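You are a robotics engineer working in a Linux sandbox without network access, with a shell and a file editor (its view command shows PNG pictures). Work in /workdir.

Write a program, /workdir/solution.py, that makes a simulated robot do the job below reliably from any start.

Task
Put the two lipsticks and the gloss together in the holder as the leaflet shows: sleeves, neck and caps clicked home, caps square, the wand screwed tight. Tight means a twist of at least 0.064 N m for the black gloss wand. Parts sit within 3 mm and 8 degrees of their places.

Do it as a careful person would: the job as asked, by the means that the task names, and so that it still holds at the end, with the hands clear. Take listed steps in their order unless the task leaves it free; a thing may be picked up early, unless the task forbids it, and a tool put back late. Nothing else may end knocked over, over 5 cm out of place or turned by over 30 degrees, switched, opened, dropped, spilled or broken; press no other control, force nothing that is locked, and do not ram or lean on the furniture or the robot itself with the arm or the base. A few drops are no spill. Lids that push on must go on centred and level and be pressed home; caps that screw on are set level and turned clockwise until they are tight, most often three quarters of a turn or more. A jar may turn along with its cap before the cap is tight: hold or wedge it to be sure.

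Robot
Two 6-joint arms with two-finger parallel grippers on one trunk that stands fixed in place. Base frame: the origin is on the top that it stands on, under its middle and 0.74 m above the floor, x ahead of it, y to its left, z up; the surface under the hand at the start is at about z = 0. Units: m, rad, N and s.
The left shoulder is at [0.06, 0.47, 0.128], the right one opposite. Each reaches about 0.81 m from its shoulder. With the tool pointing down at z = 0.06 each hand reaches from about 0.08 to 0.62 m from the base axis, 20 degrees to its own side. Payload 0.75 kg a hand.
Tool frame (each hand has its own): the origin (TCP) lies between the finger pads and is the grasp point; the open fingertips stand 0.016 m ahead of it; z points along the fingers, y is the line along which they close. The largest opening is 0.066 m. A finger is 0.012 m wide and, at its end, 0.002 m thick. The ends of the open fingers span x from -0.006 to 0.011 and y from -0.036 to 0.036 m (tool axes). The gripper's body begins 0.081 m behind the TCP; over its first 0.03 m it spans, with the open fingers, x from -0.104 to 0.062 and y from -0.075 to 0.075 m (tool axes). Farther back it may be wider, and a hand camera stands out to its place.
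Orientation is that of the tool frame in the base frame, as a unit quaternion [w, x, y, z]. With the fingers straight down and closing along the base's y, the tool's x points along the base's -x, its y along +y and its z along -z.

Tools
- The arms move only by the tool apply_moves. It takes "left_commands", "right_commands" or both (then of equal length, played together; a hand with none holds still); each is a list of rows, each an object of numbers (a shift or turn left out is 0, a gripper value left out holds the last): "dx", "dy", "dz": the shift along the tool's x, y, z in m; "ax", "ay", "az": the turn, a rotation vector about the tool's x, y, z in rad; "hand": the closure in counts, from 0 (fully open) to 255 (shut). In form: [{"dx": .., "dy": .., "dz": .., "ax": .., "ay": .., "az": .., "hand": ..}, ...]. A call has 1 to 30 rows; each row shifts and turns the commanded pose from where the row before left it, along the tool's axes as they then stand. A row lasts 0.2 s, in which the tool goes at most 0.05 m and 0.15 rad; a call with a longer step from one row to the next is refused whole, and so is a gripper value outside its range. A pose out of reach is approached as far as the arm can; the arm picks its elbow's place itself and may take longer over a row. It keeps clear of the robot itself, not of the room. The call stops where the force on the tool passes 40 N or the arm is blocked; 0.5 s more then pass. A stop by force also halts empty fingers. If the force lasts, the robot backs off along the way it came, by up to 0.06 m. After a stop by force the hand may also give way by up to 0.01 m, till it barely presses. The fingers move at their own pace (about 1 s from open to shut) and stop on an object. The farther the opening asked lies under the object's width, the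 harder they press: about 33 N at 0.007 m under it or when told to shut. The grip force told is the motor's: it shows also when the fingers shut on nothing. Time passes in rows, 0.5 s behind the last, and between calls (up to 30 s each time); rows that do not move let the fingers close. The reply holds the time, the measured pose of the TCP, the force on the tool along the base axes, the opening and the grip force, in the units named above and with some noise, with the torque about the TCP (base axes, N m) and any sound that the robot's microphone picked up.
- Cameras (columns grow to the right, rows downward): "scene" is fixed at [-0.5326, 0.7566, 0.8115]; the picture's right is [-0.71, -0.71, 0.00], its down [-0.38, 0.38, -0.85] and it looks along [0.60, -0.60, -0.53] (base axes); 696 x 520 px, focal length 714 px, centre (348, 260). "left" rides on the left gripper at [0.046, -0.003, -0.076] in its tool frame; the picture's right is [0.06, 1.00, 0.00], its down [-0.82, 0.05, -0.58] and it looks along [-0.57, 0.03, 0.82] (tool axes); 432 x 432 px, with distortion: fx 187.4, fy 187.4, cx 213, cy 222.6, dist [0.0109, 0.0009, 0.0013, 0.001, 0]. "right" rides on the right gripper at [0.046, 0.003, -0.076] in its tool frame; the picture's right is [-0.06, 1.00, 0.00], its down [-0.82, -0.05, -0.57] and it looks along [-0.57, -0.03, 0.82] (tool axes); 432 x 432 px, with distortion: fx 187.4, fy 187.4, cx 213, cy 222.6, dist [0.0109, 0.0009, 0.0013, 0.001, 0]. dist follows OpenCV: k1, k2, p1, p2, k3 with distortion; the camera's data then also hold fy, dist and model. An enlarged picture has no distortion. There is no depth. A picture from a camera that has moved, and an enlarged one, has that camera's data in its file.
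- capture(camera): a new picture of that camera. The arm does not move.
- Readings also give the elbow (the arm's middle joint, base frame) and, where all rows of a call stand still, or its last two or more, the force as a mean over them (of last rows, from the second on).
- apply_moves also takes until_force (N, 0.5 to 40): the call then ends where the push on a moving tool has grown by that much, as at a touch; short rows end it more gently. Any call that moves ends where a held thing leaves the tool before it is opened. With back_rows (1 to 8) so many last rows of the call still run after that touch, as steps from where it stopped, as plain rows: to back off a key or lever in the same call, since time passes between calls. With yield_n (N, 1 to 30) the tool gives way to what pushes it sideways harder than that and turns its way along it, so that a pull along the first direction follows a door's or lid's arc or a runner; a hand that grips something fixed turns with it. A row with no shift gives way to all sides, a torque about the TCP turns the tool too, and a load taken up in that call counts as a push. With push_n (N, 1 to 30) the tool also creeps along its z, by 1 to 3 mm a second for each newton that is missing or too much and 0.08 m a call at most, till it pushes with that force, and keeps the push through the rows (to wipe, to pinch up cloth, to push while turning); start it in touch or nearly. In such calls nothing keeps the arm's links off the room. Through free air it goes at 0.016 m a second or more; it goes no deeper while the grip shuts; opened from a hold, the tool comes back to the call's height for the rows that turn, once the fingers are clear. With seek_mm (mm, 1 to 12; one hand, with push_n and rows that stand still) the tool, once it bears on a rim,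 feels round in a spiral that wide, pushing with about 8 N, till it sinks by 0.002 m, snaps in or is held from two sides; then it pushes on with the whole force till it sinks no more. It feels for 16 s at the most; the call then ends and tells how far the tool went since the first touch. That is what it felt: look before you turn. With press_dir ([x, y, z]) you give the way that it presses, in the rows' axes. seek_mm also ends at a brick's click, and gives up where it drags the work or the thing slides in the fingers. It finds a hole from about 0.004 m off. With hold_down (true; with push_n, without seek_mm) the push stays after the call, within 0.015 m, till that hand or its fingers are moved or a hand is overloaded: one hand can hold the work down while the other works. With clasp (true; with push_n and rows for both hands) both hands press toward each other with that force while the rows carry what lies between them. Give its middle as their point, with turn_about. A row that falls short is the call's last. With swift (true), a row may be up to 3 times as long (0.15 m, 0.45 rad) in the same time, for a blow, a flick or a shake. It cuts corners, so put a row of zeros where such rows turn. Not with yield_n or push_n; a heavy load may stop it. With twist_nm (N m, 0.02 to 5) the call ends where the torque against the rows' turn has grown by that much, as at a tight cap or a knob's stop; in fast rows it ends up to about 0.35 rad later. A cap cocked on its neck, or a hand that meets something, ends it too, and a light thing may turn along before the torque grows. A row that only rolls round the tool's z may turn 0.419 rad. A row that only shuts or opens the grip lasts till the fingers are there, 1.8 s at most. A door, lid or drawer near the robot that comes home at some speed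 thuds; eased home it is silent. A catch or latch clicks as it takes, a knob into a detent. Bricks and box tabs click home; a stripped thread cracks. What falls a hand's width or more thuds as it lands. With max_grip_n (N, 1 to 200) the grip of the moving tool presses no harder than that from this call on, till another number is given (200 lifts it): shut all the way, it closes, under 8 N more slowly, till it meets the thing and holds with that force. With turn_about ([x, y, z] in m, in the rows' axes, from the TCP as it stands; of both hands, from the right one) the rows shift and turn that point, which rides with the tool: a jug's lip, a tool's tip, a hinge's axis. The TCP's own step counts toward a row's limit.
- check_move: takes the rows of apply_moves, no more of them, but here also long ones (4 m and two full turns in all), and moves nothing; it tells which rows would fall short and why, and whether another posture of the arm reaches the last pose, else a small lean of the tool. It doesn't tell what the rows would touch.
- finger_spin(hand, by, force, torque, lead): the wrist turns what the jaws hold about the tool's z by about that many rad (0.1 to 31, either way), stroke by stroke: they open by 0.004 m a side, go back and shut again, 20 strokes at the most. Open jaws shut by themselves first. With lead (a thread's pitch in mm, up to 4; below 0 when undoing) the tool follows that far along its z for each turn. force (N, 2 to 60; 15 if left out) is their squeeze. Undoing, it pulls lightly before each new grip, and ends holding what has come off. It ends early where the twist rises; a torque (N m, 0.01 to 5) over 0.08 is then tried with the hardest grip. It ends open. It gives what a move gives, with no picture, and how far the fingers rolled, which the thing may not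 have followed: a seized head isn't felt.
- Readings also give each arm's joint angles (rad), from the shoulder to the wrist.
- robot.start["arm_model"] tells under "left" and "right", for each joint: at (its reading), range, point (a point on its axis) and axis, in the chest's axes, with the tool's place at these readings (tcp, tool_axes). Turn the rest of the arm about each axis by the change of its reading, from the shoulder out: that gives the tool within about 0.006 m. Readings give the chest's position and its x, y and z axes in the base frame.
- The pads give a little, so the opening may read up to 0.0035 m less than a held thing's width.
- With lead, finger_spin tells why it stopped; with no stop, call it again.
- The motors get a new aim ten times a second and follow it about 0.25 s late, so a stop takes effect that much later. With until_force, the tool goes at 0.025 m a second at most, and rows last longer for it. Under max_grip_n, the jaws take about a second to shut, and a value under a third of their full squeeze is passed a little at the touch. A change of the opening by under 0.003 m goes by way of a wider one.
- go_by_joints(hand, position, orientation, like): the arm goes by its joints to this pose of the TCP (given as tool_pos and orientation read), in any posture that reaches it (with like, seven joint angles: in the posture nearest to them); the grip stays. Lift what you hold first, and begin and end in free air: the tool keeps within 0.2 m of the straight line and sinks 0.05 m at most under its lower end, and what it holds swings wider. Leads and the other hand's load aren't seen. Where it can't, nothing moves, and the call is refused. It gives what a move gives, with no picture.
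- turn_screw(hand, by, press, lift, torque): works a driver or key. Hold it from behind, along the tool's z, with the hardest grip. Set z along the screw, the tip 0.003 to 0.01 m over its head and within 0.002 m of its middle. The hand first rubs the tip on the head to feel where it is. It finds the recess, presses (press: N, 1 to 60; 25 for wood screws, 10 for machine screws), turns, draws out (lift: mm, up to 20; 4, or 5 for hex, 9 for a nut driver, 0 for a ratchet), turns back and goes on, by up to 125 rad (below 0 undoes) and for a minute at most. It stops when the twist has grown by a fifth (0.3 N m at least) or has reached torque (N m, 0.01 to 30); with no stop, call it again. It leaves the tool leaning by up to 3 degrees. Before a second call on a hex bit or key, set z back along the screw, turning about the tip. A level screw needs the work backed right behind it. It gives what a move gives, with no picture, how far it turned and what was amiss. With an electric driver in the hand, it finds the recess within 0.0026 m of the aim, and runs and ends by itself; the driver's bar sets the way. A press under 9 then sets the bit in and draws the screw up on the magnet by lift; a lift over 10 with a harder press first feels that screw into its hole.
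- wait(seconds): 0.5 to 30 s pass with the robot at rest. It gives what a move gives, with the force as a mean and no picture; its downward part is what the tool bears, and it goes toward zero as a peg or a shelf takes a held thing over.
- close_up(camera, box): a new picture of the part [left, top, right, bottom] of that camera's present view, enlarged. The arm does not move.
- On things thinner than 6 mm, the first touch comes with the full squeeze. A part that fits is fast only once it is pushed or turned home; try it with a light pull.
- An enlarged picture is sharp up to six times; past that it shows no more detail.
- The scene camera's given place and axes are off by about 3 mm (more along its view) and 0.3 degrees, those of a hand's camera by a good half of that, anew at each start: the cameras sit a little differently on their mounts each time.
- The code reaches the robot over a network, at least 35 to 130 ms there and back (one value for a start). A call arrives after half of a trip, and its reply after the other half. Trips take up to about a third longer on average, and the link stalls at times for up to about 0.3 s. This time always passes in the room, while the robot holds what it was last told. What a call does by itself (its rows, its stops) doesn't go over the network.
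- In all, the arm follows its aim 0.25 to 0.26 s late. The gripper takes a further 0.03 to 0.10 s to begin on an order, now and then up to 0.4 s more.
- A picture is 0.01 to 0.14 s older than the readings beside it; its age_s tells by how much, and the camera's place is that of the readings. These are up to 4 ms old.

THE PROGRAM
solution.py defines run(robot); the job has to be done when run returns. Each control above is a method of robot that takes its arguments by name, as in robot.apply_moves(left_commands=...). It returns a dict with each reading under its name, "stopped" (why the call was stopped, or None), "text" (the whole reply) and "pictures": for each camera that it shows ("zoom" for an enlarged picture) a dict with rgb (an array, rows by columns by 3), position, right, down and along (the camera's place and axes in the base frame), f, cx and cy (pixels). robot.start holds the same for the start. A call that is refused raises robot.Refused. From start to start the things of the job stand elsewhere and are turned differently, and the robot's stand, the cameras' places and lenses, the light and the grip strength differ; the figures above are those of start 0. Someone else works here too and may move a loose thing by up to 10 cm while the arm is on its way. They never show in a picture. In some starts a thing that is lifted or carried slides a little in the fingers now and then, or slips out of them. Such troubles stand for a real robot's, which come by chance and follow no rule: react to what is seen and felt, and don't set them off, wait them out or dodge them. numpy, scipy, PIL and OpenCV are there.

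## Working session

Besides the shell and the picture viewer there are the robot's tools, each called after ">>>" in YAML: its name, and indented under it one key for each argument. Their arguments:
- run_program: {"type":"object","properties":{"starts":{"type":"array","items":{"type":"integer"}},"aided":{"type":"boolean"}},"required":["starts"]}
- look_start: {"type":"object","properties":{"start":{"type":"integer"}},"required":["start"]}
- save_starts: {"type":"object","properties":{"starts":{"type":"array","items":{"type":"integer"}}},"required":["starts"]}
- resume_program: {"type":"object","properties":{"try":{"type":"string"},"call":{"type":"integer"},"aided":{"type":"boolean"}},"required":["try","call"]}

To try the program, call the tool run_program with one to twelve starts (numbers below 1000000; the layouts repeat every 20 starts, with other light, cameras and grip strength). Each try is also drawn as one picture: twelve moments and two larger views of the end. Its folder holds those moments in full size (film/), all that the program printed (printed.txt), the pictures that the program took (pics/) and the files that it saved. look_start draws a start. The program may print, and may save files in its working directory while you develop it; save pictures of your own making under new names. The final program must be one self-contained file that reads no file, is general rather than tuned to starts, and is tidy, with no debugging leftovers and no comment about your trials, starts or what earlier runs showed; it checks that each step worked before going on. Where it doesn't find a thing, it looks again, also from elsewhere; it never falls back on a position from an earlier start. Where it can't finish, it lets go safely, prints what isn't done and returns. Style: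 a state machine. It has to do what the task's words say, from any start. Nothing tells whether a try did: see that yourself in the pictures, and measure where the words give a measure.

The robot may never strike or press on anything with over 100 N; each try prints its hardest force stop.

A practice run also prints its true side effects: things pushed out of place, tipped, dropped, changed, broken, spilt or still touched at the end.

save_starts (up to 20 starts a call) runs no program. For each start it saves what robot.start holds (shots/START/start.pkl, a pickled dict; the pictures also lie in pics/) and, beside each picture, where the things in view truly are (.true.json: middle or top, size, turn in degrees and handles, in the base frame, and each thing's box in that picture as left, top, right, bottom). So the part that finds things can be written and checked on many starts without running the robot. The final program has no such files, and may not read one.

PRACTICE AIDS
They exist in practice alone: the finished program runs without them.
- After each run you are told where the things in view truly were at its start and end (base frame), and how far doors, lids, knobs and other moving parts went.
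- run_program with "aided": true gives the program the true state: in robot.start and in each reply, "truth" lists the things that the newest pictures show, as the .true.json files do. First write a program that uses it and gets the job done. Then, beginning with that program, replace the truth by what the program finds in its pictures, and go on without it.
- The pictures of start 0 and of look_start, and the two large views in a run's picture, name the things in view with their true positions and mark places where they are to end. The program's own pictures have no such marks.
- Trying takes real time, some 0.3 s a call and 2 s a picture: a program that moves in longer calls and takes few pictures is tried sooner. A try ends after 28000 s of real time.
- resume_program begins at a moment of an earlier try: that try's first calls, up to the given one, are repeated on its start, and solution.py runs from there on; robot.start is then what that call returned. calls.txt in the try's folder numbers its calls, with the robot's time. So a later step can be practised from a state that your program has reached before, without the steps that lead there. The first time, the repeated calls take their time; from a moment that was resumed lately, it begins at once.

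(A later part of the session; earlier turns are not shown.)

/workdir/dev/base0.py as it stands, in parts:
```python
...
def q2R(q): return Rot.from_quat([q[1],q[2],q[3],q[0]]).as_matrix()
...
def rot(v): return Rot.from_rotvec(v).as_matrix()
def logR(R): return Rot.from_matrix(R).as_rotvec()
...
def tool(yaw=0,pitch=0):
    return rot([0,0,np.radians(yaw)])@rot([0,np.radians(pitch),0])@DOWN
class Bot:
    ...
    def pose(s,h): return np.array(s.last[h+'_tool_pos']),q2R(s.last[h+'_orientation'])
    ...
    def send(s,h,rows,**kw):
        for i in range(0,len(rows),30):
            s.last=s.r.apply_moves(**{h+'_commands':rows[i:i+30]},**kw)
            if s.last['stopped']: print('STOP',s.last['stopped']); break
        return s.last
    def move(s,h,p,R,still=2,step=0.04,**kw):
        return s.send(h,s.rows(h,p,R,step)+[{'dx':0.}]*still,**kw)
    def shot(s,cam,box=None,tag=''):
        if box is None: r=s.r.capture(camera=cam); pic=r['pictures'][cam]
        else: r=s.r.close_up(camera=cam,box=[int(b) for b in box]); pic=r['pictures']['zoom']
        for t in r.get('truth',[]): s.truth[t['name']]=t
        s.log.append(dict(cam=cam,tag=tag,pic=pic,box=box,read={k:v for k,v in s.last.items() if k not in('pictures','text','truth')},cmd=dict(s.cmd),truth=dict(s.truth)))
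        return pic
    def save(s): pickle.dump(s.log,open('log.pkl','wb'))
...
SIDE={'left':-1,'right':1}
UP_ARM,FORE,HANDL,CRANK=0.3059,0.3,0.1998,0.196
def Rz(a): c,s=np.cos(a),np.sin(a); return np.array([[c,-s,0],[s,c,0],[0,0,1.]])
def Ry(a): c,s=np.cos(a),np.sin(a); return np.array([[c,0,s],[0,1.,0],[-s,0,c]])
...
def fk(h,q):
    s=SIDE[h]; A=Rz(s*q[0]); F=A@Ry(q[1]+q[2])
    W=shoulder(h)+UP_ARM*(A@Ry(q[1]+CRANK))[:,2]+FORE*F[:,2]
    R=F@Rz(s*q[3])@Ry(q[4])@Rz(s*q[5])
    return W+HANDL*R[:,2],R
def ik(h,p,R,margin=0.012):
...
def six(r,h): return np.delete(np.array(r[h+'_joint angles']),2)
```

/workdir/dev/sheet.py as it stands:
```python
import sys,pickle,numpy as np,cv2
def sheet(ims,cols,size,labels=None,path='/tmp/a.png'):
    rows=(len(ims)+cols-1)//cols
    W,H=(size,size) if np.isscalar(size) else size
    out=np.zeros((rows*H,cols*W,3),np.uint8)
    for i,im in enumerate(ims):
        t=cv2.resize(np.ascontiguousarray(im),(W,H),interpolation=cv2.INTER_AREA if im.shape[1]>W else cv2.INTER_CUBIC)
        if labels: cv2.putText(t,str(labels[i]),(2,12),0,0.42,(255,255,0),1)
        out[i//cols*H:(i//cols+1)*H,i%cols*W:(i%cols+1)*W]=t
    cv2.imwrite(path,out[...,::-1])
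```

```bash
cd /workdir/dev && cat > vis0.py <<'EOF'
from base0 import *
from sheet import *
MM=1e-3
def unit(v): return v/np.linalg.norm(v,axis=-1,keepdims=True)
class View:
    def __init__(s,pic):
        s.rgb=pic['rgb']; s.f=pic['f']; s.c=np.array([pic['cx']-0.5,pic['cy']-0.5]); s.p=np.array(pic['position'],float)
        U,_,V=np.linalg.svd(np.stack([pic['right'],pic['down'],pic['along']],1)); s.R=U@V
        s.size=np.array(s.rgb.shape[1::-1])
        s.img=cv2.GaussianBlur(np.log(s.rgb.astype('f')+12),(0,0),0.7)
        l=s.img; s.green=np.clip((l[...,1]-l[...,0]-0.03)/0.08,0,1)
    def project(s,P):
        Q=(P-s.p)@s.R; return s.c+s.f*Q[...,:2]/np.maximum(Q[...,2:],1e-3)
def loop(pts,step,up,solid,group):
    out=[]
    for a,b in zip(pts,np.roll(pts,-1,0)):
        L=np.linalg.norm(b-a); n=max(1,int(L/step)); t=(b-a)/L
        for k in range(n): out.append(np.r_[a+(b-a)*(k+.5)/n,t,0,0,up,np.cross(t,[0,0,1]) if solid else [0,0,up],group])
    return np.array(out)
def rect(x,y,z,a,b,step,cut,group,up=1,solid=False):
    out=[]
    for t,n,h,w in(((0,1),(1,0),b/2,a/2),((0,-1),(-1,0),b/2,a/2),((1,0),(0,-1),a/2,b/2),((-1,0),(0,1),a/2,b/2)):
        for s in np.linspace(-h+cut,h-cut,max(2,int(2*(h-cut)/step)+1)):
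            out.append([x+n[0]*w+t[0]*s,y+n[1]*w+t[1]*s,z,*t,0,0,0,up,*((*n,0) if solid else (0,0,up)),group])
    return np.array(out)
def ring(x,y,z,r,n,group,up=1,solid=False):
    return np.array([[x+r*np.cos(a),y+r*np.sin(a),z,-np.sin(a),np.cos(a),0,0,0,up,*((np.cos(a),np.sin(a),0) if solid else (0,0,up)),group] for a in np.arange(n)*2*np.pi/n])
G0=dict(hx=-10,hz=30,ha=70,hb=184,pitch=58,m1=25,m2=22,lx=-35,la=13,lb=47.5,bz=7.5,ba=240,bb=540,Lx=0,Ly=185,Lz=22,La=34,Lb=116,Lr=9,Rx=-75,Ry=-180,Rz=22,Ra=34,Rb=116,Rr=7,Sx=5,Sy=-150,Sz=22,Sa=30,Wx=80,Wy=-215,Wa=28,Wz=70)
def board_edges(g):
    E=[rect(0,0,g['bz'],g['ba'],g['bb'],10,15,0),rect(g['hx'],0,g['hz'],g['ha'],g['hb'],6,4,1)]
    for k,m in((1,g['m1']),(0,g['m1']),(-1,g['m2'])):
        E+=[rect(g['hx'],k*g['pitch'],g['hz'],m,m,5.2,4,2),rect(g['lx'],k*g['pitch'],g['hz'],g['la'],g['lb'],4.5,2,3)]
    for c in 'LR':
        E.append(rect(g[c+'x'],g[c+'y'],g[c+'z'],g[c+'a'],g[c+'b'],6.2,4,4))
        for k in(-1,1): E.append(ring(g[c+'x'],g[c+'y']+29*k,g[c+'z'],g[c+'r'],12,5))
    E+=[rect(g['Sx'],g['Sy'],g['Sz'],g['Sa'],g['Sa'],6,4,4),ring(g['Sx'],g['Sy'],g['Sz'],g['Rr'],12,5),rect(g['Wx'],g['Wy'],g['Wz'],g['Wa'],g['Wa'],6,4,6)]
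    E=np.vstack(E); E[:,:3]*=MM; return E
def search(v,P,T,L):
    u=v.project(P); t=unit(v.project(P+T*1e-3)-u); n=np.stack([t[:,1],-t[:,0]],1)
    s=np.arange(-L-1,L+2,1.)
    X=u[:,None,None]+s[None,:,None,None]*n[:,None,None]+np.array([-1.5,0,1.5])[None,None,:,None]*t[:,None,None]
    X=X.astype('f').reshape(len(u),-1,2)
    pr=cv2.remap(v.img,X[...,0],X[...,1],cv2.INTER_LINEAR,borderMode=cv2.BORDER_REPLICATE).reshape(len(u),len(s),3,3).mean(2)
    dark=pr.mean(2).min(1)
    d=(pr[:,2:]-pr[:,:-2]); m=d.mean(2,keepdims=True); g=np.sqrt((m[...,0]**2)+4*((d-m)**2).sum(2))
    return u,n,g,s[1:-1],dark
def measure(v,P,T,L):
    u,n,g,s,dark=search(v,P,T,L)
    pk=(g[:,1:-1]>=g[:,:-2])&(g[:,1:-1]>g[:,2:])
    sc=np.where(pk,np.minimum(g[:,1:-1],0.35)*np.exp(-0.5*(s[1:-1]/(0.6*L))**2),0); k=sc.argmax(1)+1; i=np.arange(len(u))
    a,b,c=g[i,k-1],g[i,k],g[i,k+1]
    off=s[k]+0.5*(a-c)/np.minimum(a-2*b+c,-1e-6)
    ok=(sc.max(1)>0.02)&(b>0.06)&(u>L).all(1)&(u<v.size-L-1).all(1)&(((P-v.p)@v.R)[:,2]>0.03)
    return u+n*np.clip(off,-L,L)[:,None],n,ok
def coarse(v,B,g):
    m=np.zeros(v.size[::-1],np.float32)
    def box(x,y,z0,z1,a,b,val):
        P=np.array([[x+i*a/2,y+j*b/2,z] for i in np.linspace(-1,1,9) for j in np.linspace(-1,1,9) for z in(z0,z1)])*MM+B
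        P=P[((P-v.p)@v.R)[:,2]>0.03]
        if len(P)>2: cv2.fillConvexPoly(m,cv2.convexHull(np.clip(v.project(P),-5000,5000).astype('i')),val)
    box(0,0,0,8,240,540,1); box(-10,0,29,30,70,184,0)
    for c in 'LR': box(g[c+'x'],g[c+'y'],8,22,34,116,0)
    box(5,-150,8,22,30,30,0); box(80,-215,8,70,28,28,0)
    o=(v.green*2-1)*(v.img.mean(2)>np.log(52))
    S=40; c=cv2.matchTemplate(cv2.copyMakeBorder(m*2-1,S,S,S,S,cv2.BORDER_REPLICATE),o.astype('f'),cv2.TM_CCORR)
    j,i=cv2.minMaxLoc(c)[3]; d=np.array([S-j,S-i])/v.f
    v.R=v.R@rot([d[1],-d[0],0])
def locate(v,B,E,Ls=(14,10,7,5,4,3,3)):
    P=E[:,:3]+B
    for L in Ls:
        m,n,ok=measure(v,P,E[:,3:6],L)
        for it in range(4):
            Q=(P-v.p)@v.R; r=((m-v.project(P))*n).sum(1)
            g=v.f*np.c_[n,-(n*Q[:,:2]).sum(1)/Q[:,2]]/Q[:,2:]
            J=np.c_[-g,-np.cross(Q,g)]
            w=ok/(1+(r/(L*0.2))**2)**2
            x=np.linalg.solve(J.T@(J*w[:,None])+np.diag([1/0.02**2]*3+[1/0.1**2]*3)*L**2/4,J.T@(w*r))
            v.p=v.p+v.R@x[:3]; v.R=v.R@rot(x[3:])
    return m,n,ok&(abs(r)<1.2),r
def draw(v,P,ok=None,scale=2):
    im=cv2.resize(v.rgb,None,fx=scale,fy=scale,interpolation=cv2.INTER_CUBIC)
    for i,u in enumerate(np.clip(v.project(P),-1e4,1e4)): cv2.circle(im,tuple(((u+0.5)*scale-0.5).round().astype(int)),1,(255,255,0) if ok is None or ok[i] else (255,0,0),-1)
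    return im
EOF
cat > an1.py <<'EOF'
from vis0 import *
E=board_edges(G0); out=[]; ims=[]
for s in (2,9,28):
    L=pickle.load(open(f'../runs/005_start{s}/log.pkl','rb'))
    for k,l in enumerate(L):
        B=np.array(l['truth']['green work board']['centre']); B[2]=0
        v=View(l['pic']); p0,R0=v.p.copy(),v.R.copy()
        coarse(v,B,G0); m,n,ok,r=locate(v,B,E); m,n,ok,r=locate(v,B,E)
        out.append((s,l,p0,R0,v.p,v.R,B,m,n,ok))
        if s==2 and k%2==0: print(l['cam'],ok.sum(),'%.2f'%r[ok].std(),(v.p-p0)*1000,np.degrees(logR(v.R@R0.T)))
        if s==2 and k%9==0: ims.append(draw(v,E[:,:3]+B,ok))
pickle.dump(out,open('/tmp/kin.pkl','wb'))
sheet(ims,3,520)
EOF
python3 an1.py
```

```text
left 167 0.59 [ 18.8527 -11.3306  15.8926] [2.7354 6.5017 0.153 ]
left 395 0.56 [-0.4576  4.9661 -2.1017] [-1.9219  1.5969  3.3023]
left 140 0.65 [-0.5732  1.6187 -4.6509] [-1.8949  2.2623 -0.5042]
left 309 0.43 [-3.4915  3.2906 -1.6633] [-1.0684  1.8026  3.0511]
left 138 0.63 [-13.7556   2.9292   4.1904] [-1.1478 -1.1775 -0.0463]
left 190 0.63 [-3.8187  2.7663  2.0746] [-1.7794  0.9482  1.3287]
left 293 0.34 [1.2325 0.3335 2.3603] [-1.2286  1.8359  2.6534]
left 164 0.58 [-10.2979   4.723  -23.9202] [-0.7456 -1.7708  2.154 ]
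left 161 0.46 [-0.1849  6.4476 -0.5086] [-3.0223  1.7431  2.3096]
left 135 0.64 [-9.8531  3.748   1.4219] [-1.7329 -0.1923  1.9926]
left 309 0.44 [-2.7361  1.1054  0.418 ] [-1.288   1.6783  3.0694]
left 191 0.55 [2.2185 6.4814 3.8955] [-1.5704  2.171   0.5444]
left 276 0.47 [-0.6956  0.2339  1.6993] [-1.639   1.5267  3.0088]
right 274 0.49 [ 2.2925 -2.5982 -2.2336] [-2.1786 -1.1142  1.3475]
right 331 0.38 [-1.3574 -0.7903 -5.5978] [-2.0636 -1.7248  0.761 ]
right 403 0.42 [ 0.8499 -1.8222 -1.4908] [-1.7414 -1.8055  1.0752]
right 297 0.45 [-1.0707 -2.2963 -5.7524] [-2.0373 -1.79    1.1772]
right 338 0.50 [ 2.3478  0.702  -2.1157] [-1.928  -1.1075  0.4931]
right 282 0.49 [-0.7981  2.111  -4.153 ] [-2.9506 -1.5574  1.047 ]
right 140 0.47 [-0.1053  2.6384 -2.8727] [-3.4415 -0.8074  1.351 ]
right 255 0.37 [ 0.2377 -1.2709 -3.1139] [-2.1044 -1.5712  0.8236]
right 321 0.51 [ 2.7621 -3.3868 -6.7791] [-1.5204 -2.2979  1.5314]
right 187 0.52 [-2.339   2.4678 -7.9616] [-2.6445 -2.0371  0.6581]
right 346 0.40 [-1.5072 -0.0588 -6.2622] [-2.0231 -1.7428  0.6764]
right 188 0.50 [-2.7387  1.7805 -5.8011] [-2.7347 -1.1321  1.0952]
right 241 0.48 [-2.0143  1.7111 -1.4716] [-2.2177 -2.2803  1.0378]
```

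View /tmp/a.png

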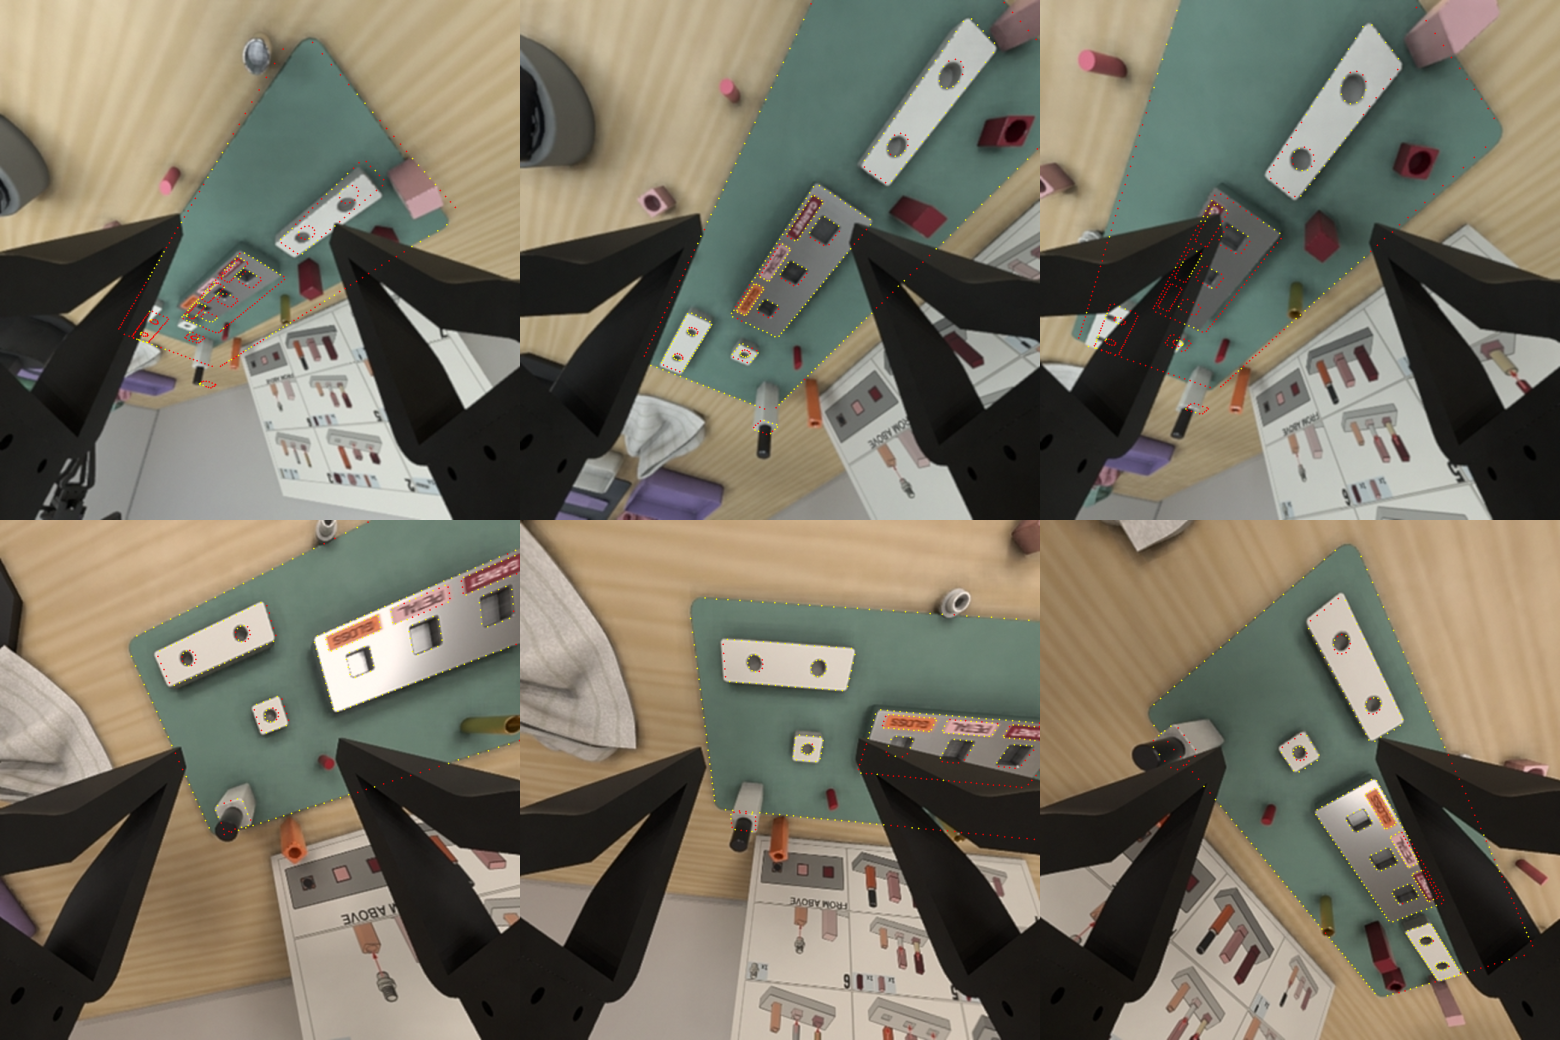

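```bash
cd /workdir/dev && cat >> vis0.py <<'EOF'

POL={0:(-1,1,0),1:(1,-1,0),2:(-.2,-.2,-.2),3:(1,-.5,-.5),4:(.3,.1,.2),5:(-.2,-.2,-.2),6:(.3,.1,.2)}
POL=np.array([POL[k] for k in range(7)],float)
def measure2(v,P,T,pol,L):
    if not hasattr(v,'g'):
        v.g=cv2.GaussianBlur(v.rgb.astype('f')/128,(0,0),0.6)
        m=(v.g.max(2)<0.52).astype('u1'); m=cv2.morphologyEx(m,cv2.MORPH_OPEN,np.ones((7,7),'u1')); n,lab=cv2.connectedComponents(m)
        m=np.isin(lab,[lab[-5,5],lab[-5,-5]])&(m>0); v.hid=cv2.dilate(m.astype('u1'),np.ones((9,9),'u1'))
    u=v.project(P); t=unit(v.project(P+T*1e-3)-u); n=np.stack([-t[:,1],t[:,0]],1)
    s=np.arange(-L-1,L+1.1,0.5)
    X=u[:,None,None]+s[None,:,None,None]*n[:,None,None]+np.array([-1.,0,1.])[None,None,:,None]*t[:,None,None]
    X=X.astype('f').reshape(len(u),-1,2)
    pr=cv2.remap(v.g,X[...,0],X[...,1],cv2.INTER_CUBIC,borderMode=cv2.BORDER_REPLICATE).reshape(len(u),len(s),3,3).mean(2)
    hid=cv2.remap(v.hid,X[...,0],X[...,1],cv2.INTER_NEAREST).reshape(len(u),len(s),3).max(2)[:,2:-2]
    g=((pr[:,:-4]-pr[:,4:])*pol[:,None]).sum(2); s=s[2:-2]
    pk=(g[:,1:-1]>=g[:,:-2])&(g[:,1:-1]>g[:,2:])&(hid[:,1:-1]==0)
    sc=np.where(pk,g[:,1:-1]*np.exp(-0.5*(s[1:-1]/(0.8*L))**2),0); k=sc.argmax(1)+1; i=np.arange(len(u))
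    a,b,c=g[i,k-1],g[i,k],g[i,k+1]
    off=s[k]+0.25*(a-c)/np.minimum(a-2*b+c,-1e-6)
    ok=(sc.max(1)>0.02)&(b>0.04)&(u>3).all(1)&(u<v.size-4).all(1)&(((P-v.p)@v.R)[:,2]>0.03)
    return u+n*np.clip(off,-L,L)[:,None],n,ok
def locate2(v,B,E,Ls=(24,18,14,10,7,5,4,3,3)):
    P=E[:,:3]+B
    for L in Ls:
        m,n,ok=measure2(v,P,E[:,3:6],POL[E[:,12].astype(int)],L)
        if L>8: ok&=np.isin(E[:,12],(0,1,4))
        for it in range(4):
            Q=(P-v.p)@v.R; r=((m-v.project(P))*n).sum(1)
            g=v.f*np.c_[n,-(n*Q[:,:2]).sum(1)/Q[:,2]]/Q[:,2:]
            J=np.c_[-g,-np.cross(Q,g)]
            w=ok/(1+(r/(L*0.25))**2)**2
            x=np.linalg.solve(J.T@(J*w[:,None])+np.diag([1/(0.002 if L>8 else 0.02)**2]*3+[1/0.1**2]*3)*L**2/4,J.T@(w*r))
            v.p=v.p+v.R@x[:3]; v.R=v.R@rot(x[3:])
    return m,n,ok&(abs(r)<1.2),r
EOF
cat > an1.py <<'EOF'
from vis0 import *
from scipy.optimize import least_squares
g=dict(G0); keys=[k for k in g if k not in('hx','hz','hb','ha')]
data=[(s,l) for s in (2,9,28) for l in pickle.load(open(f'../runs/005_start{s}/log.pkl','rb'))]
views=[View(l['pic']) for s,l in data]; P0=[(v.p.copy(),v.R.copy()) for v in views]
E=board_edges(g); dE=[]
for k in keys:
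    g2=dict(g); g2[k]+=0.01; E2=board_edges(g2)
    if E2.shape!=E.shape: g2[k]-=0.02; dE.append((E-board_edges(g2))[:,:3]/0.01)
    else: dE.append((E2-E)[:,:3]/0.01)
dE=np.array(dE)
for it in range(3):
    H=np.eye(len(keys))*1e-2; bb=np.zeros(len(keys)); out=[]; rr=[]
    for (s,l),v,p0 in zip(data,views,P0):
        B=np.array(l['truth']['green work board']['centre']); B[2]=0
        m,n,ok,r=locate2(v,B,E) if it==0 else locate2(v,B,E,(4,3,3))
        out.append((s,l,*p0,v.p,v.R,ok.sum(),r[ok].std())); rr.append((ok.sum(),r[ok].std()))
        Q=(E[:,:3]+B-v.p)@v.R; gg=v.f*np.c_[n,-(n*Q[:,:2]).sum(1)/Q[:,2]]/Q[:,2:]
        J=np.c_[-gg,-np.cross(Q,gg)][ok]; K=np.einsum('kni,ni->nk',dE,gg@v.R.T)[ok]
        K=K-J@np.linalg.lstsq(J,K,rcond=None)[0]; H+=K.T@K; bb+=K.T@r[ok]
    x=np.linalg.solve(H,bb); E[:,:3]+=np.einsum('k,kni->ni',x,dE)
    for k,d in zip(keys,x): g[k]+=d
    print(np.percentile(rr,[0,10,50,90,100],axis=0).T)
print({k:round(float(x),2) for k,x in g.items()})
pickle.dump(out,open('/tmp/kin.pkl','wb'))
EOF
python3 an1.py
cat > an2.py <<'EOF'
from vis0 import *
from scipy.optimize import least_squares
D=pickle.load(open('/tmp/kin.pkl','rb'))
for s in (2,9):
  for h in('left','right'):
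    prev=None
    print(s,h)
    for d in [d for d in D if d[0]==s and d[1]['cam']==h][:(26 if s==2 and h=='right' else 7)]:
        _,l,p0,R0,p,R,n,e=d; q=six(l['read'],h); tp,tR=fk(h,q)
        # true tool pose
        Rt=R@R0.T@tR; pt=p+R@R0.T@(tp-p0)
        qt=ik(h,pt,Rt,0)
        qc=ik(h,*l['cmd'][h])
        print(n,'%.2f'%e,np.round(q,2),np.round(np.degrees(qt-q),2),np.round(np.degrees(qc-q),1))
EOF
python3 an2.py
```

```text
[[ 83.     179.5    258.     373.     431.    ]
 [  0.2244   0.3359   0.3999   0.4907   0.5912]]
[[101.     196.     285.5    410.5    461.    ]
 [  0.1979   0.2701   0.33     0.4064   0.4563]]
[[102.     199.     286.5    417.5    471.    ]
 [  0.1809   0.2365   0.3087   0.3886   0.4689]]
{'hx': -10.0, 'hz': 30.0, 'ha': 70.0, 'hb': 184.0, 'pitch': 57.87, 'm1': 24.08, 'm2': 21.29, 'lx': -34.98, 'la': 13.23, 'lb': 47.28, 'bz': 7.19, 'ba': 239.55, 'bb': 538.78, 'Lx': -0.15, 'Ly': 181.48, 'Lz': 23.89, 'La': 34.2, 'Lb': 115.81, 'Lr': 8.44, 'Rx': -75.13, 'Ry': -181.54, 'Rz': 23.64, 'Ra': 34.06, 'Rb': 115.76, 'Rr': 6.59, 'Sx': 4.73, 'Sy': -151.64, 'Sz': 23.79, 'Sa': 30.04, 'Wx': 79.5, 'Wy': -214.54, 'Wa': 28.7, 'Wz': 69.15}
2 left
371 0.43 [ 1.11 -0.32  2.13 -0.03  1.08  0.12] [-0.61 -0.59  0.77  2.09 -0.56  2.47] [ 0.1 -0.4 -0.   0.  -0.4  0.1]
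197 0.24 [0.88 0.67 0.84 0.06 2.05 0.15] [-0.77 -0.94  1.58  2.24 -1.07  2.2 ] [-0.2 -0.7  0.1  0.2 -0.   0.1]
432 0.40 [ 0.87  0.43  1.25 -0.12  1.56 -1.2 ] [-0.84 -0.51  0.75  2.37 -0.58  2.17] [-0.3 -2.6  0.2  0.2 -0.4 -0.1]
300 0.37 [ 0.66  0.06  1.82  0.3   1.06 -0.93] [-0.99 -0.5   0.71  2.53 -0.57  1.96] [-0.2 -2.1  0.3  0.4 -0.5  0.3]
265 0.36 [ 0.98  0.38  1.21 -0.    1.56 -0.1 ] [-0.75 -0.64  1.08  2.3  -0.8   2.32] [-0.1  0.3 -1.3  0.1  0.6 -0.1]
262 0.26 [1.14 0.38 1.29 0.   1.48 1.51] [-0.62 -0.52  0.95  2.21 -0.69  2.5 ] [ 0.1 -0.2 -0.1 -0.1 -0.2  0. ]
337 0.32 [ 1.23  0.4   1.18  0.    1.58 -0.39] [-0.65 -0.62  1.24  2.19 -0.89  2.4 ] [ 0.2 -0.4 -0.6 -0.   0.2 -0. ]
2 right
242 0.18 [ 0.85  0.06  1.76  0.    1.35 -0.11] [ 0.6   0.35  0.37 -2.48  0.07 -0.11] [ 0.2 -0.1 -1.1 -0.2  0.1 -0. ]
337 0.31 [0.68 0.29 1.36 0.31 1.7  1.01] [ 1.08  0.39  0.03 -2.4   0.49  0.23] [-0.2 -0.  -0.8  0.4  0.2  0.3]
385 0.30 [ 1.13  0.41  1.1  -0.12  1.61  1.33] [ 0.71  0.41  0.43 -2.37  0.32 -0.14] [ 0.2 -0.7  0.  -0.2 -0.1  0.1]
102 0.20 [0.71 0.07 1.61 0.   1.5  1.31] [ 1.05  0.38  0.27 -2.41  0.32  0.22] [-0.1 -2.6  0.6  0.  -0.2  0.1]
435 0.24 [ 1.17  0.48  1.19 -0.1   1.9  -0.25] [ 0.42  0.16  0.63 -2.46  0.1  -0.43] [ 0.3 -0.1 -1.1 -0.4  0.4 -0.2]
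384 0.31 [ 1.03  0.5   1.02 -0.    1.64 -0.72] [ 0.5   0.41  0.33 -2.38  0.08 -0.37] [-0.4 -0.4 -0.5  0.2 -0.4 -0.4]
308 0.28 [1.13 0.15 1.57 0.   1.46 1.12] [ 0.72  0.4   0.47 -2.41  0.25 -0.1 ] [ 0.1 -2.3  0.2  0.  -0.3  0.2]
361 0.27 [ 1.29  0.55  1.02 -0.3   1.64  1.72] [ 0.51  0.46  0.39 -2.26  0.31 -0.31] [ 0.4 -0.4 -0.4 -0.4  0.1  0.5]
345 0.31 [ 0.94  0.76  0.62 -0.    1.78 -1.22] [ 0.56  0.78 -0.57 -2.34  0.56 -0.4 ] [-0.3 -0.4 -0.5  0.1  0.  -0.3]
231 0.39 [0.98 0.6  0.98 0.   1.62 1.2 ] [ 0.65  0.43  0.18 -2.27  0.45 -0.23] [ 0.2 -2.5 -0.7 -0.2  0.2  0.5]
271 0.27 [ 1.01 -0.04  1.76  0.    1.45  0.91] [ 0.82  0.37  0.49 -2.44  0.18  0.01] [ 0.3 -1.8  0.   0.  -0.2  0. ]
277 0.32 [ 0.98  0.71  0.63  0.27  1.64 -1.  ] [ 0.53  0.93 -0.69 -2.24  0.62 -0.35] [-0.1 -0.1 -1.1  0.3  0.5 -0.1]
175 0.27 [ 0.8  -0.    1.84  0.    1.33  0.88] [ 0.84  0.55  0.15 -2.42  0.41  0.17] [-0.1 -2.1  0.1 -0.1  0.4  0.4]
223 0.28 [ 0.91  0.47  1.13  0.    1.55 -0.26] [ 0.57  0.36  0.25 -2.41  0.2  -0.26] [ 0.1  0.  -1.2  0.   0.4 -0.3]
229 0.37 [ 0.99  0.6   0.97 -0.    1.59  0.09] [ 0.6   0.21  0.54 -2.49  0.09 -0.25] [ 0.2 -0.3 -0.9  0.1  0.4  0.4]
221 0.36 [ 1.36  0.55  1.13 -0.17  1.13  0.44] [ 0.4   0.62  0.31 -2.44  0.14 -0.3 ] [ 0.1 -2.2 -0.5 -0.2  0.1 -0.1]
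293 0.36 [ 1.37  0.17  1.71 -0.21  0.97  0.56] [ 0.36  0.59  0.51 -2.52  0.04 -0.15] [ 0.2 -2.6 -0.1 -0.4  0.   0.3]
306 0.28 [ 1.27  0.12  1.69  0.01  0.97 -0.04] [ 0.47  0.66  0.24 -2.46  0.19 -0.2 ] [-0.2 -2.1 -1.3  0.3  0.8 -0.3]
217 0.21 [ 1.1   0.1   1.6  -0.16  1.52  1.97] [ 0.77  0.52  0.37 -2.3   0.27  0.02] [-0.1  0.1 -1.2 -0.   0.8  0.4]
384 0.24 [ 0.94  0.22  1.52 -0.02  1.64 -0.1 ] [ 0.62  0.25  0.43 -2.53  0.18 -0.16] [-0.3 -0.3 -0.7 -0.1  0.4 -0.3]
373 0.29 [ 1.19  0.47  1.03 -0.14  1.67  1.67] [ 0.68  0.47  0.37 -2.27  0.35 -0.16] [ 0.3 -0.2 -0.9 -0.3  0.5  0.5]
424 0.32 [ 0.82  0.34  1.33 -0.    1.5  -1.28] [ 0.58  0.62 -0.17 -2.32  0.24 -0.28] [-0.2 -1.8 -0.7  0.1  0.8 -0.4]
216 0.23 [ 0.8  -0.03  1.76  0.14  1.45  1.5 ] [ 1.04  0.51  0.18 -2.33  0.3   0.27] [ 0.1 -1.9 -0.3 -0.2  0.3  0.8]
341 0.35 [0.98 0.6  0.82 0.   1.74 0.49] [ 0.63  0.27  0.46 -2.41  0.21 -0.33] [ 0.1  0.  -1.3 -0.3  0.7 -0.1]
212 0.28 [ 0.83  0.5   1.18  0.    1.5  -0.64] [ 0.59  0.44  0.01 -2.43  0.24 -0.22] [-0.2 -2.3 -0.9  0.   0.7 -0.3]
227 0.20 [0.85 0.01 1.81 0.   1.36 0.48] [ 0.84  0.34  0.42 -2.58  0.15  0.17] [ 0.3 -1.8 -0.6  0.   0.3  0.6]
9 left
388 0.39 [ 1.12 -0.31  2.14 -0.04  1.08  0.13] [-2.29 -0.23  0.13  4.    0.83 -3.07] [-0.1 -0.7 -0.2  0.3 -0.1 -0.5]
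175 0.19 [0.89 0.66 0.86 0.06 2.05 0.15] [-1.6  -0.08 -0.17  3.4   1.23 -2.26] [-0.4 -0.2 -0.9  0.4  0.3  0.4]
404 0.38 [ 0.86  0.42  1.26 -0.12  1.54 -1.21] [-1.59 -0.1  -0.12  3.71  1.03 -2.19] [-0.1 -2.2 -0.5 -0.   0.3 -0. ]
342 0.38 [ 0.66  0.06  1.82  0.3   1.05 -0.93] [-1.68  0.24 -0.48  3.96  1.35 -2.47] [-0.1 -1.8 -0.1  0.4 -0.2  0.3]
263 0.34 [ 0.98  0.38  1.21  0.    1.57 -0.11] [-1.73 -0.14 -0.14  3.7   1.19 -2.27] [-0.  -0.1 -1.1 -0.1  0.3  0.1]
244 0.25 [1.14 0.39 1.29 0.   1.47 1.51] [-1.9  -0.66  0.59  3.84  0.88 -2.51] [-0.  -0.4 -0.5 -0.   0.4  0.2]
289 0.26 [ 1.24  0.4   1.18 -0.    1.57 -0.39] [-1.63 -0.5   0.33  3.64  0.99 -2.2 ] [ 0.1 -0.1 -1.   0.1  0.4 -0.4]
9 right
211 0.26 [ 0.85  0.06  1.75  0.    1.35 -0.11] [ 0.73  0.58 -0.96 -1.43  0.76  1.16] [ 0.2 -0.1 -0.8 -0.1 -0.2 -0.3]
312 0.32 [0.68 0.29 1.36 0.32 1.71 1.01] [ 0.49  0.59 -0.94 -1.19  0.65  0.97] [ 0.  -0.3 -0.5  0.2  0.1  0.2]
383 0.30 [ 1.13  0.41  1.12 -0.11  1.6   1.33] [ 0.38  0.61 -1.06 -1.15  0.8   0.65] [ 0.3 -0.3 -1.  -0.4  0.4  0.2]
104 0.23 [ 0.7   0.06  1.62 -0.    1.5   1.31] [ 0.36  0.37 -0.65 -1.02  0.52  0.65] [-0.  -1.9 -0.1  0.2 -0.1 -0.1]
427 0.28 [ 1.17  0.48  1.18 -0.1   1.9  -0.25] [ 0.59  0.79 -1.22 -1.35  0.79  0.82] [ 0.1 -0.2 -0.7  0.   0.4 -0.2]
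333 0.27 [ 1.03  0.5   1.02 -0.01  1.64 -0.73] [ 0.71  0.68 -1.16 -1.55  0.75  0.98] [-0.1 -0.5 -0.4  0.5 -0.4 -0.2]
291 0.29 [1.12 0.15 1.57 0.   1.46 1.11] [ 0.42  0.63 -0.88 -1.24  0.68  0.69] [ 0.2 -2.1 -0.  -0.1 -0.2  0.4]
```

```bash
cd /workdir/dev && cat >> vis0.py <<'EOF'
G1=dict(G0,m1=24.1,m2=21.3,lb=47.4,la=13.2,bz=7.2,ba=240,bb=539.8,Ly=182,Ry=-182,Sy=-152,Lz=24,Rz=24,Sz=24,Lr=8.45,Rr=6.6,Wz=69.3,Wa=28.5,hb=184.2)
EOF
cat > an1.py <<'EOF'
from vis0 import *
data=[(s,l) for s in (2,9,28) for l in pickle.load(open(f'../runs/005_start{s}/log.pkl','rb'))]
E=board_edges(G1); out=[]
for s,l in data:
    v=View(l['pic']); p0=(v.p.copy(),v.R.copy())
    B=np.array(l['truth']['green work board']['centre']); B[2]=0
    locate2(v,B,E); m,n,ok,r=locate2(v,B,E,(4,3,3))
    Q=(E[:,:3]+B-v.p)@v.R; gg=v.f*np.c_[n,-(n*Q[:,:2]).sum(1)/Q[:,2]]/Q[:,2:]
    J=np.c_[-gg,-np.cross(Q,gg)][ok]
    l=dict(l); l['pic']=None
    out.append((s,l,*p0,v.p,v.R,J.T@J))
pickle.dump(out,open('/tmp/kin.pkl','wb'))
EOF
python3 an1.py
cat > an2.py <<'EOF'
from vis0 import *
from scipy.optimize import least_squares
D=pickle.load(open('/tmp/kin.pkl','rb'))
def grav(h,q):
    def U(q):
        s=SIDE[h]; A=Rz(s*q[0]); e=UP_ARM*(A@Ry(q[1]+CRANK))[:,2]; f=(A@Ry(q[1]+q[2]))[:,2]; p,R=fk(h,q)
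        return 9.8*(0.84*0.7*e[2]+0.6*(e+0.17*f)[2]+0.9*(p+R@[-0.01,0,-0.125])[2])
    return np.array([-(U(q+1e-4*np.eye(6)[i])-U(q))/1e-4 for i in range(6)])
for model in('off','off+cam','off+cam+sag','off+cam+lash','off+cam+gain','off+cam+sag+lash+gain'):
  print(model)
  for s in (2,9,28):
   for h in('left','right'):
    rows=[]
    for _,l,p0,R0,p,R,H in [d for d in D if d[0]==s and d[1]['cam']==h]:
        q=ik(h,l['read'][h+'_tool_pos'],q2R(l['read'][h+'_orientation']),0); q=six(l['read'],h); tp,tR=fk(h,q); qc=ik(h,*l['cmd'][h])
        rows.append((q,tR.T@(p0-tp),tR.T@R0,p,R,np.linalg.cholesky(H).T,grav(h,q),qc-q))
    qm=np.mean([r[0] for r in rows],0); dm=np.mean([r[7] for r in rows],0); gm=np.mean([r[6] for r in rows],0)
    def res(x,raw=False):
        o=[]
        for q,cp,cR,p,R,W,g,dq in rows:
            qq=q+x[:6]
            if 'sag' in model: qq=qq+x[12:18]*(g-gm)
            if 'lash' in model: qq=qq+x[18:24]*np.tanh((dq-dm)/0.002)
            if 'gain' in model: qq=qq+x[24:30]*(q-qm)
            tp,tR=fk(h,qq)
            if 'cam' in model: cp=cp+x[6:9]; cR=cR@rot(x[9:12])
            pp=tp+tR@cp; RR=tR@cR
            e=np.r_[R.T@(pp-p),logR(R.T@RR)]
            if raw: o.append(np.r_[(pp+RR@[0,0,0.12]-p-R@[0,0,0.12])*1e3,np.degrees(logR(RR@R.T))])
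            else:
                C=np.linalg.inv(W.T@W)*4+np.diag([0.0004**2]*3+[0.001**2]*3); o.append(np.linalg.solve(np.linalg.cholesky(C),e))
        return np.array(o) if raw else np.r_[np.ravel(o),x[:6]/0.05,x[6:9]/0.0015,x[9:12]/0.003,x[12:]/0.02]
    x=least_squares(res,np.zeros(30),loss='soft_l1').x
    print(' ',s,h,'%.0f'%(res(x)**2).sum(),np.round(np.sqrt((res(x,1)**2).mean(0)),2),np.round(np.degrees(x[:6]),1) if model=='off' else (np.round(x[6:9]*1e3,1),np.round(np.degrees(x[9:12]),2)) if model=='off+cam' else np.round(np.degrees([a for a in x[12:] if a!=0]),2) if len(model)<15 else '')
EOF
python3 an2.py
```

```text
off
  2 left 105 [0.85 0.53 0.6  0.09 0.17 0.04] [-0.9 -0.4  0.6  2.5 -0.4  2.1]
  2 right 296 [1.02 0.99 0.76 0.17 0.26 0.08] [ 0.4  0.4  0.2 -2.1  0.4 -0.5]
  9 left 283 [1.87 1.14 1.32 0.22 0.47 0.08] [-1.8 -0.2 -0.2  3.7  1.4 -2.3]
  9 right 200 [1.58 0.72 0.69 0.18 0.54 0.1 ] [ 0.5  0.4 -0.8 -1.2  0.6  0.7]
  28 left 676 [1.03 2.44 0.47 0.25 0.26 0.07] [ 1.1 -0.3  0.6 -1.2 -2.   2.3]
  28 right 173 [0.87 0.64 0.34 0.11 0.09 0.05] [ 0.   0.6 -0.8 -0.2  1.  -2.7]
off+cam
  2 left 61 [0.66 0.38 0.49 0.09 0.12 0.05] (array([ 1.4,  0.2, -0.1]), array([-0.2 ,  0.  , -0.01]))
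  2 right 106 [0.36 0.75 0.74 0.12 0.13 0.05] (array([ 0.7, -0.7,  1.1]), array([-0.  , -0.17, -0.1 ]))
  9 left 191 [1.86 0.72 1.22 0.16 0.49 0.07] (array([-0.6,  1. ,  1.9]), array([-0.05, -0.05, -0.04]))
  9 right 135 [1.61 0.4  0.6  0.1  0.51 0.07] (array([-1.2,  0.4, -1.9]), array([ 0.23, -0.15, -0.09]))
  28 left 230 [0.88 2.08 0.38 0.09 0.21 0.05] (array([ 0.9, -1.1, -0.4]), array([ 0.08, -0.24, -0.11]))
  28 right 27 [0.26 0.29 0.2  0.06 0.07 0.05] (array([-1.1,  0.8,  0.1]), array([-0.06, -0.05, -0.06]))
off+cam+sag
  2 left 42 [0.64 0.26 0.3  0.07 0.11 0.05] [-0.    0.05  0.38  0.12 -0.08 -0.08]
  2 right 71 [0.38 0.65 0.54 0.1  0.16 0.06] [-0.   -0.05  0.43 -0.86 -0.47  0.07]
  9 left 189 [1.86 0.7  1.26 0.15 0.49 0.08] [-0.    0.02 -0.18  0.27  0.46 -0.05]
  9 right 129 [1.61 0.35 0.56 0.1  0.51 0.08] [-0.   -0.02  0.09 -0.41 -0.15  0.07]
  28 left 212 [0.77 2.12 0.28 0.11 0.16 0.05] [-0.    0.04 -0.    0.34 -0.23  0.03]
  28 right 18 [0.2  0.27 0.19 0.05 0.07 0.04] [-0.   -0.02 -0.12 -0.56 -0.35  0.08]
off+cam+lash
  2 left 51 [0.63 0.34 0.41 0.08 0.1  0.05] [-0.    0.    0.    0.    0.   -0.    0.    0.04 -0.   -0.01  0.01  0.01]
  2 right 88 [0.32 0.69 0.66 0.11 0.13 0.05] [-0.    0.    0.    0.   -0.   -0.   -0.01 -0.02  0.02  0.05 -0.01 -0.04]
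  9 left 186 [1.86 0.65 1.21 0.16 0.49 0.07] [ 0.   -0.    0.    0.    0.   -0.   -0.02 -0.02 -0.02 -0.03  0.01  0.01]
  9 right 133 [1.61 0.39 0.57 0.1  0.51 0.08] [ 0.   -0.   -0.    0.    0.   -0.   -0.   -0.02 -0.    0.01 -0.   -0.02]
  28 left 221 [0.86 2.07 0.35 0.09 0.21 0.05] [-0.   -0.    0.   -0.   -0.   -0.   -0.03  0.02  0.01 -0.01 -0.02 -0.01]
  28 right 25 [0.25 0.28 0.21 0.06 0.07 0.05] [ 0.    0.    0.   -0.   -0.   -0.   -0.01  0.    0.01  0.01  0.01 -0.02]
off+cam+gain
  2 left 34 [0.47 0.32 0.32 0.07 0.1  0.05] [-0.   -0.    0.   -0.   -0.    0.   -0.    0.    0.    0.   -0.    0.    0.24  0.1  -0.14  0.03 -0.2   0.04]
  2 right 67 [0.3  0.59 0.59 0.1  0.14 0.05] [-0.   -0.   -0.    0.    0.   -0.   -0.    0.   -0.    0.   -0.   -0.   -0.09 -0.21  0.03  0.5   0.   -0.04]
  9 left 184 [1.82 0.78 1.18 0.16 0.49 0.08] [-0.   -0.    0.    0.    0.    0.    0.   -0.    0.    0.    0.   -0.    0.04 -0.19 -0.18 -0.02 -0.08  0.04]
  9 right 122 [1.6  0.33 0.56 0.09 0.51 0.07] [ 0.   -0.   -0.    0.    0.    0.   -0.    0.    0.   -0.   -0.    0.   -0.11 -0.02  0.08  0.12 -0.03 -0.04]
  28 left 212 [0.74 2.12 0.28 0.11 0.17 0.05] [ 0.    0.   -0.    0.   -0.   -0.    0.    0.   -0.   -0.    0.    0.   -0.12  0.22  0.03 -0.24  0.05 -0.01]
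  28 right 15 [0.18 0.23 0.2  0.05 0.07 0.03] [ 0.    0.    0.    0.    0.    0.   -0.    0.   -0.    0.   -0.   -0.   -0.11 -0.03  0.09  0.3   0.28 -0.03]
off+cam+sag+lash+gain
  2 left 29 [0.46 0.3  0.27 0.07 0.09 0.05] 
  2 right 59 [0.28 0.57 0.49 0.1  0.13 0.06] 
  9 left 169 [1.79 0.72 1.03 0.15 0.5  0.09] 
  9 right 119 [1.59 0.32 0.55 0.09 0.51 0.07] 
  28 left 202 [0.7  2.15 0.29 0.1  0.17 0.05] 
  28 right 14 [0.18 0.22 0.19 0.05 0.07 0.03] 
```

```bash
cd /workdir/dev && cat > ex4.py <<'EOF'
def run(robot):
    b=Bot(robot); out=[]
    h='right'
    b.move('left',[0.3,0.3,0.22],tool())
    for p in ([0.28,-0.05,0.14],[0.2,-0.25,0.14]):
        b.move(h,p,tool(40),still=3)
        q0=ik(h,*b.cmd[h]); amp=np.radians([1.2,3.6,2.6,1.4,1.4,1.4])
        for t in list(np.linspace(0,-1,6))+list(np.linspace(-1,0.3,27))+list(np.linspace(0.3,-1,27)):
            b.move(h,*fk(h,q0+t*amp),still=0)
            r=b.last; out.append((t,q0+t*amp,ik(h,*b.pose(h),0),six(r,h),r[h+'_ft_force'],r[h+'_ft_torque'],r['time_s']))
        for k in range(4):
            r=b.last=robot.wait(seconds=2); out.append((t,q0+t*amp,ik(h,*b.pose(h),0),six(r,h),r[h+'_ft_force'],r[h+'_ft_torque'],r['time_s']))
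    pickle.dump(out,open('steps.pkl','wb'))
    b.move(h,[0.2,-0.2,0.14],tool(0,20),still=3)
    for g in (0,64,128,160,192,224,255):
        b.send(h,[{'hand':g}]); print(g,b.last[h+'_width'],b.last[h+'_grip_force'])
        b.shot(h,[0,0,432,432],'fing'); b.shot(h,[113,150,313,350],'fingz')
    b.send(h,[{'hand':100}])
    b.move(h,[0.25,-0.08,0.16],tool(0),still=3)
    for yaw in (0,45,90):
        b.move(h,[0.25,-0.08,0.16],tool(yaw),still=3)
        if yaw==0:
            R=rot([0,0,-np.pi/2])@tool(0,-55); b.move('left',[0.25,0.1,0.20],R,still=3)
        b.shot('left',[100,100,330,330],'side'); b.shot('left',[0,0,432,432],'side')
    b.save()
EOF
cat base0.py ex4.py > ../solution.py
```

```text
(no output)
```

>>> run_program:
  starts: [9]

```text
start 9: the program ran to its end; ended at 155 s after 165 calls; force stops 0; side effects: none; picture: runs/006_start9/film.png
truly, at the start (base frame, m): garnet lipstick case middle [0.188, 0.07, 0.02], turned -36.0 degrees; garnet lipstick bullet middle [0.444, 0.023, 0.018], turned 106.0 degrees; petal lipstick case middle [0.383, -0.012, 0.02], turned -32.0 degrees; petal lipstick bullet middle [0.381, -0.084, 0.026], turned 132.0 degrees; coral gloss tube middle [0.365, -0.273, 0.041], turned 158.0 degrees; gold twist sleeve middle [0.416, 0.268, 0.024], turned 42.0 degrees; garnet lipstick cap middle [0.396, 0.107, 0.034], turned -46.0 degrees; silver twist sleeve middle [0.407, 0.048, 0.032], turned -87.0 degrees; petal lipstick cap middle [0.191, 0.121, 0.034], turned 122.0 degrees; white wiper neck middle [0.436, -0.017, 0.011], turned -164.0 degrees; black gloss wand middle [0.38, -0.225, 0.06], turned 90.0 degrees; steel lipstick holder middle [0.29, -0.01, 0.019], turned -90.0 degrees; green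 work board middle [0.3, -0.01, 0.035], turned -90.0 degrees; lip set leaflet middle [0.565, -0.01, 0.133], turned -90.0 degrees; white wash cloth middle [0.255, -0.442, 0.019]
truly, at the end (base frame, m): garnet lipstick case middle [0.188, 0.07, 0.02], turned -36.0 degrees; garnet lipstick bullet middle [0.444, 0.023, 0.018], turned 106.0 degrees; petal lipstick case middle [0.383, -0.012, 0.02], turned -32.0 degrees; petal lipstick bullet middle [0.381, -0.084, 0.026], turned 132.0 degrees; coral gloss tube middle [0.365, -0.273, 0.041], turned 158.0 degrees; gold twist sleeve middle [0.416, 0.268, 0.024], turned 42.0 degrees; garnet lipstick cap middle [0.396, 0.107, 0.034], turned -46.0 degrees; silver twist sleeve middle [0.407, 0.048, 0.032], turned -87.0 degrees; petal lipstick cap middle [0.191, 0.121, 0.034], turned 122.0 degrees; white wiper neck middle [0.436, -0.017, 0.011], turned -164.0 degrees; black gloss wand middle [0.38, -0.225, 0.06], turned 90.0 degrees; steel lipstick holder middle [0.29, -0.01, 0.019], turned -90.0 degrees; green work board middle [0.3, -0.01, 0.035], turned -90.0 degrees; lip set leaflet middle [0.565, -0.01, 0.133], turned -90.0 degrees; white wash cloth middle [0.255, -0.442, 0.019]
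0 0.0662 0.0
64 0.0491 0.0
128 0.0331 0.0
160 0.025 0.1
192 0.016 0.1
224 0.008 0.1
255 0.0001 20.2
```

```bash
cd /workdir/dev && cat > an3.py <<'EOF'
from vis0 import *
S=pickle.load(open('../runs/006_start9/steps.pkl','rb'))
im=np.full((600,1500,3),255,'u1')
for k in range(2):
    s=S[k*64:(k+1)*64]; qc=np.degrees([x[1] for x in s]); q=np.degrees([x[2] for x in s])
    for j in range(6):
        amp=[1.2,3.6,2.6,1.4,1.4,1.4][j]; sc=150/amp
        pts=np.c_[j*250+180+(qc[:,j]-qc[0,j])*sc,k*300+90-(q[:,j]-qc[0,j])*sc].astype(int)
        cv2.line(im,(j*250+180-170,k*300+90+170),(j*250+180+60,k*300+90-60),(180,180,180))
        cv2.polylines(im,[pts],False,(255,0,0))
        for p in pts: cv2.circle(im,tuple(p),2,(0,0,255),-1)
    print(np.round((q-qc)[[5,20,31,45,58,59,60,63]],2))
    # stiffness
    tau=[]
    for x in s:
        p,R=fk('right',x[2]); J=np.array([np.r_[(fk('right',x[2]+1e-5*e)[0]-p),logR(fk('right',x[2]+1e-5*e)[1]@R.T)]/1e-5 for e in np.eye(6)])
        tau.append(J@np.r_[x[4],x[5]])
    tau=np.array(tau)
    for j in range(6):
        a=np.polyfit(np.radians(q-qc)[:,j],tau[:,j],1); print(j,a,'zero at',-np.degrees(a[1]/a[0]),'res',np.std(tau[:,j]-np.polyval(a,np.radians(q-qc)[:,j])))
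print(np.diff([x[6] for x in S[:10]]))
cv2.imwrite('/tmp/a.png',im)
L=pickle.load(open('../runs/006_start9/log.pkl','rb'))
sheet([L[i]['pic']['rgb'] for i in (1,7,13,6,14,16,18,19)],4,390,path='/tmp/b.png')
EOF
python3 an3.py
```

```text
[[ 0.36  1.65  0.47 -0.06  0.35  0.18]
 [-0.06 -0.38 -0.47 -0.3  -0.08 -0.05]
 [-0.   -0.38 -0.13 -0.4  -0.1   0.08]
 [ 0.15  1.67  0.09 -0.22  0.16  0.05]
 [ 0.24  1.6   0.22 -0.05  0.19  0.14]
 [ 0.32  1.72  0.35 -0.3   0.15  0.27]
 [ 0.16  1.49  0.26 -0.1   0.14  0.19]
 [ 0.11  1.34  0.08 -0.07  0.16  0.17]]
0 [66.5578 -0.15  ] zero at 0.12911790633343637 res 0.23294397582944174
1 [80.0466 -0.4716] zero at 0.3375497017242087 res 0.8818244991404344
2 [107.5285   0.1136] zero at -0.06052977155022596 res 1.6913119069141305
3 [35.378   0.1002] zero at -0.1622613932119209 res 0.12700414482130257
4 [67.6943 -0.2794] zero at 0.23645112585040337 res 1.0125277046691126
5 [ 3.3619 -0.0021] zero at 0.03600012245465529 res 0.028779321858658422
[[ 0.51  0.6   0.57 -0.24  0.3   0.59]
 [ 0.08 -0.65 -0.41 -0.34 -0.28 -0.02]
 [-0.13 -0.97 -0.08 -0.13 -0.58 -0.24]
 [ 0.23  0.48  0.42  0.02 -0.06  0.28]
 [ 0.08  0.66  0.48 -0.   -0.1   0.11]
 [ 0.07  0.84  0.4   0.04 -0.07 -0.03]
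 [ 0.1   0.77  0.27 -0.03  0.03  0.01]
 [-0.    0.69  0.12  0.1   0.03 -0.02]]
0 [10.5884  0.0238] zero at -0.12891044865152892 res 0.1818394449537438
1 [84.458   0.2555] zero at -0.17334372392894085 res 0.3908101992921722
2 [203.3986  -0.6141] zero at 0.1729793672450453 res 0.6665825279571141
3 [46.1894  0.1112] zero at -0.13791278848091762 res 0.13372290065353867
4 [22.9789 -0.209 ] zero at 0.5210795679198552 res 0.3883317048823423
5 [ 3.2165 -0.0092] zero at 0.16448701192027992 res 0.033263336959379095
[0.8 0.8 0.8 0.9 0.8 0.8 0.8 0.9 0.8]
```

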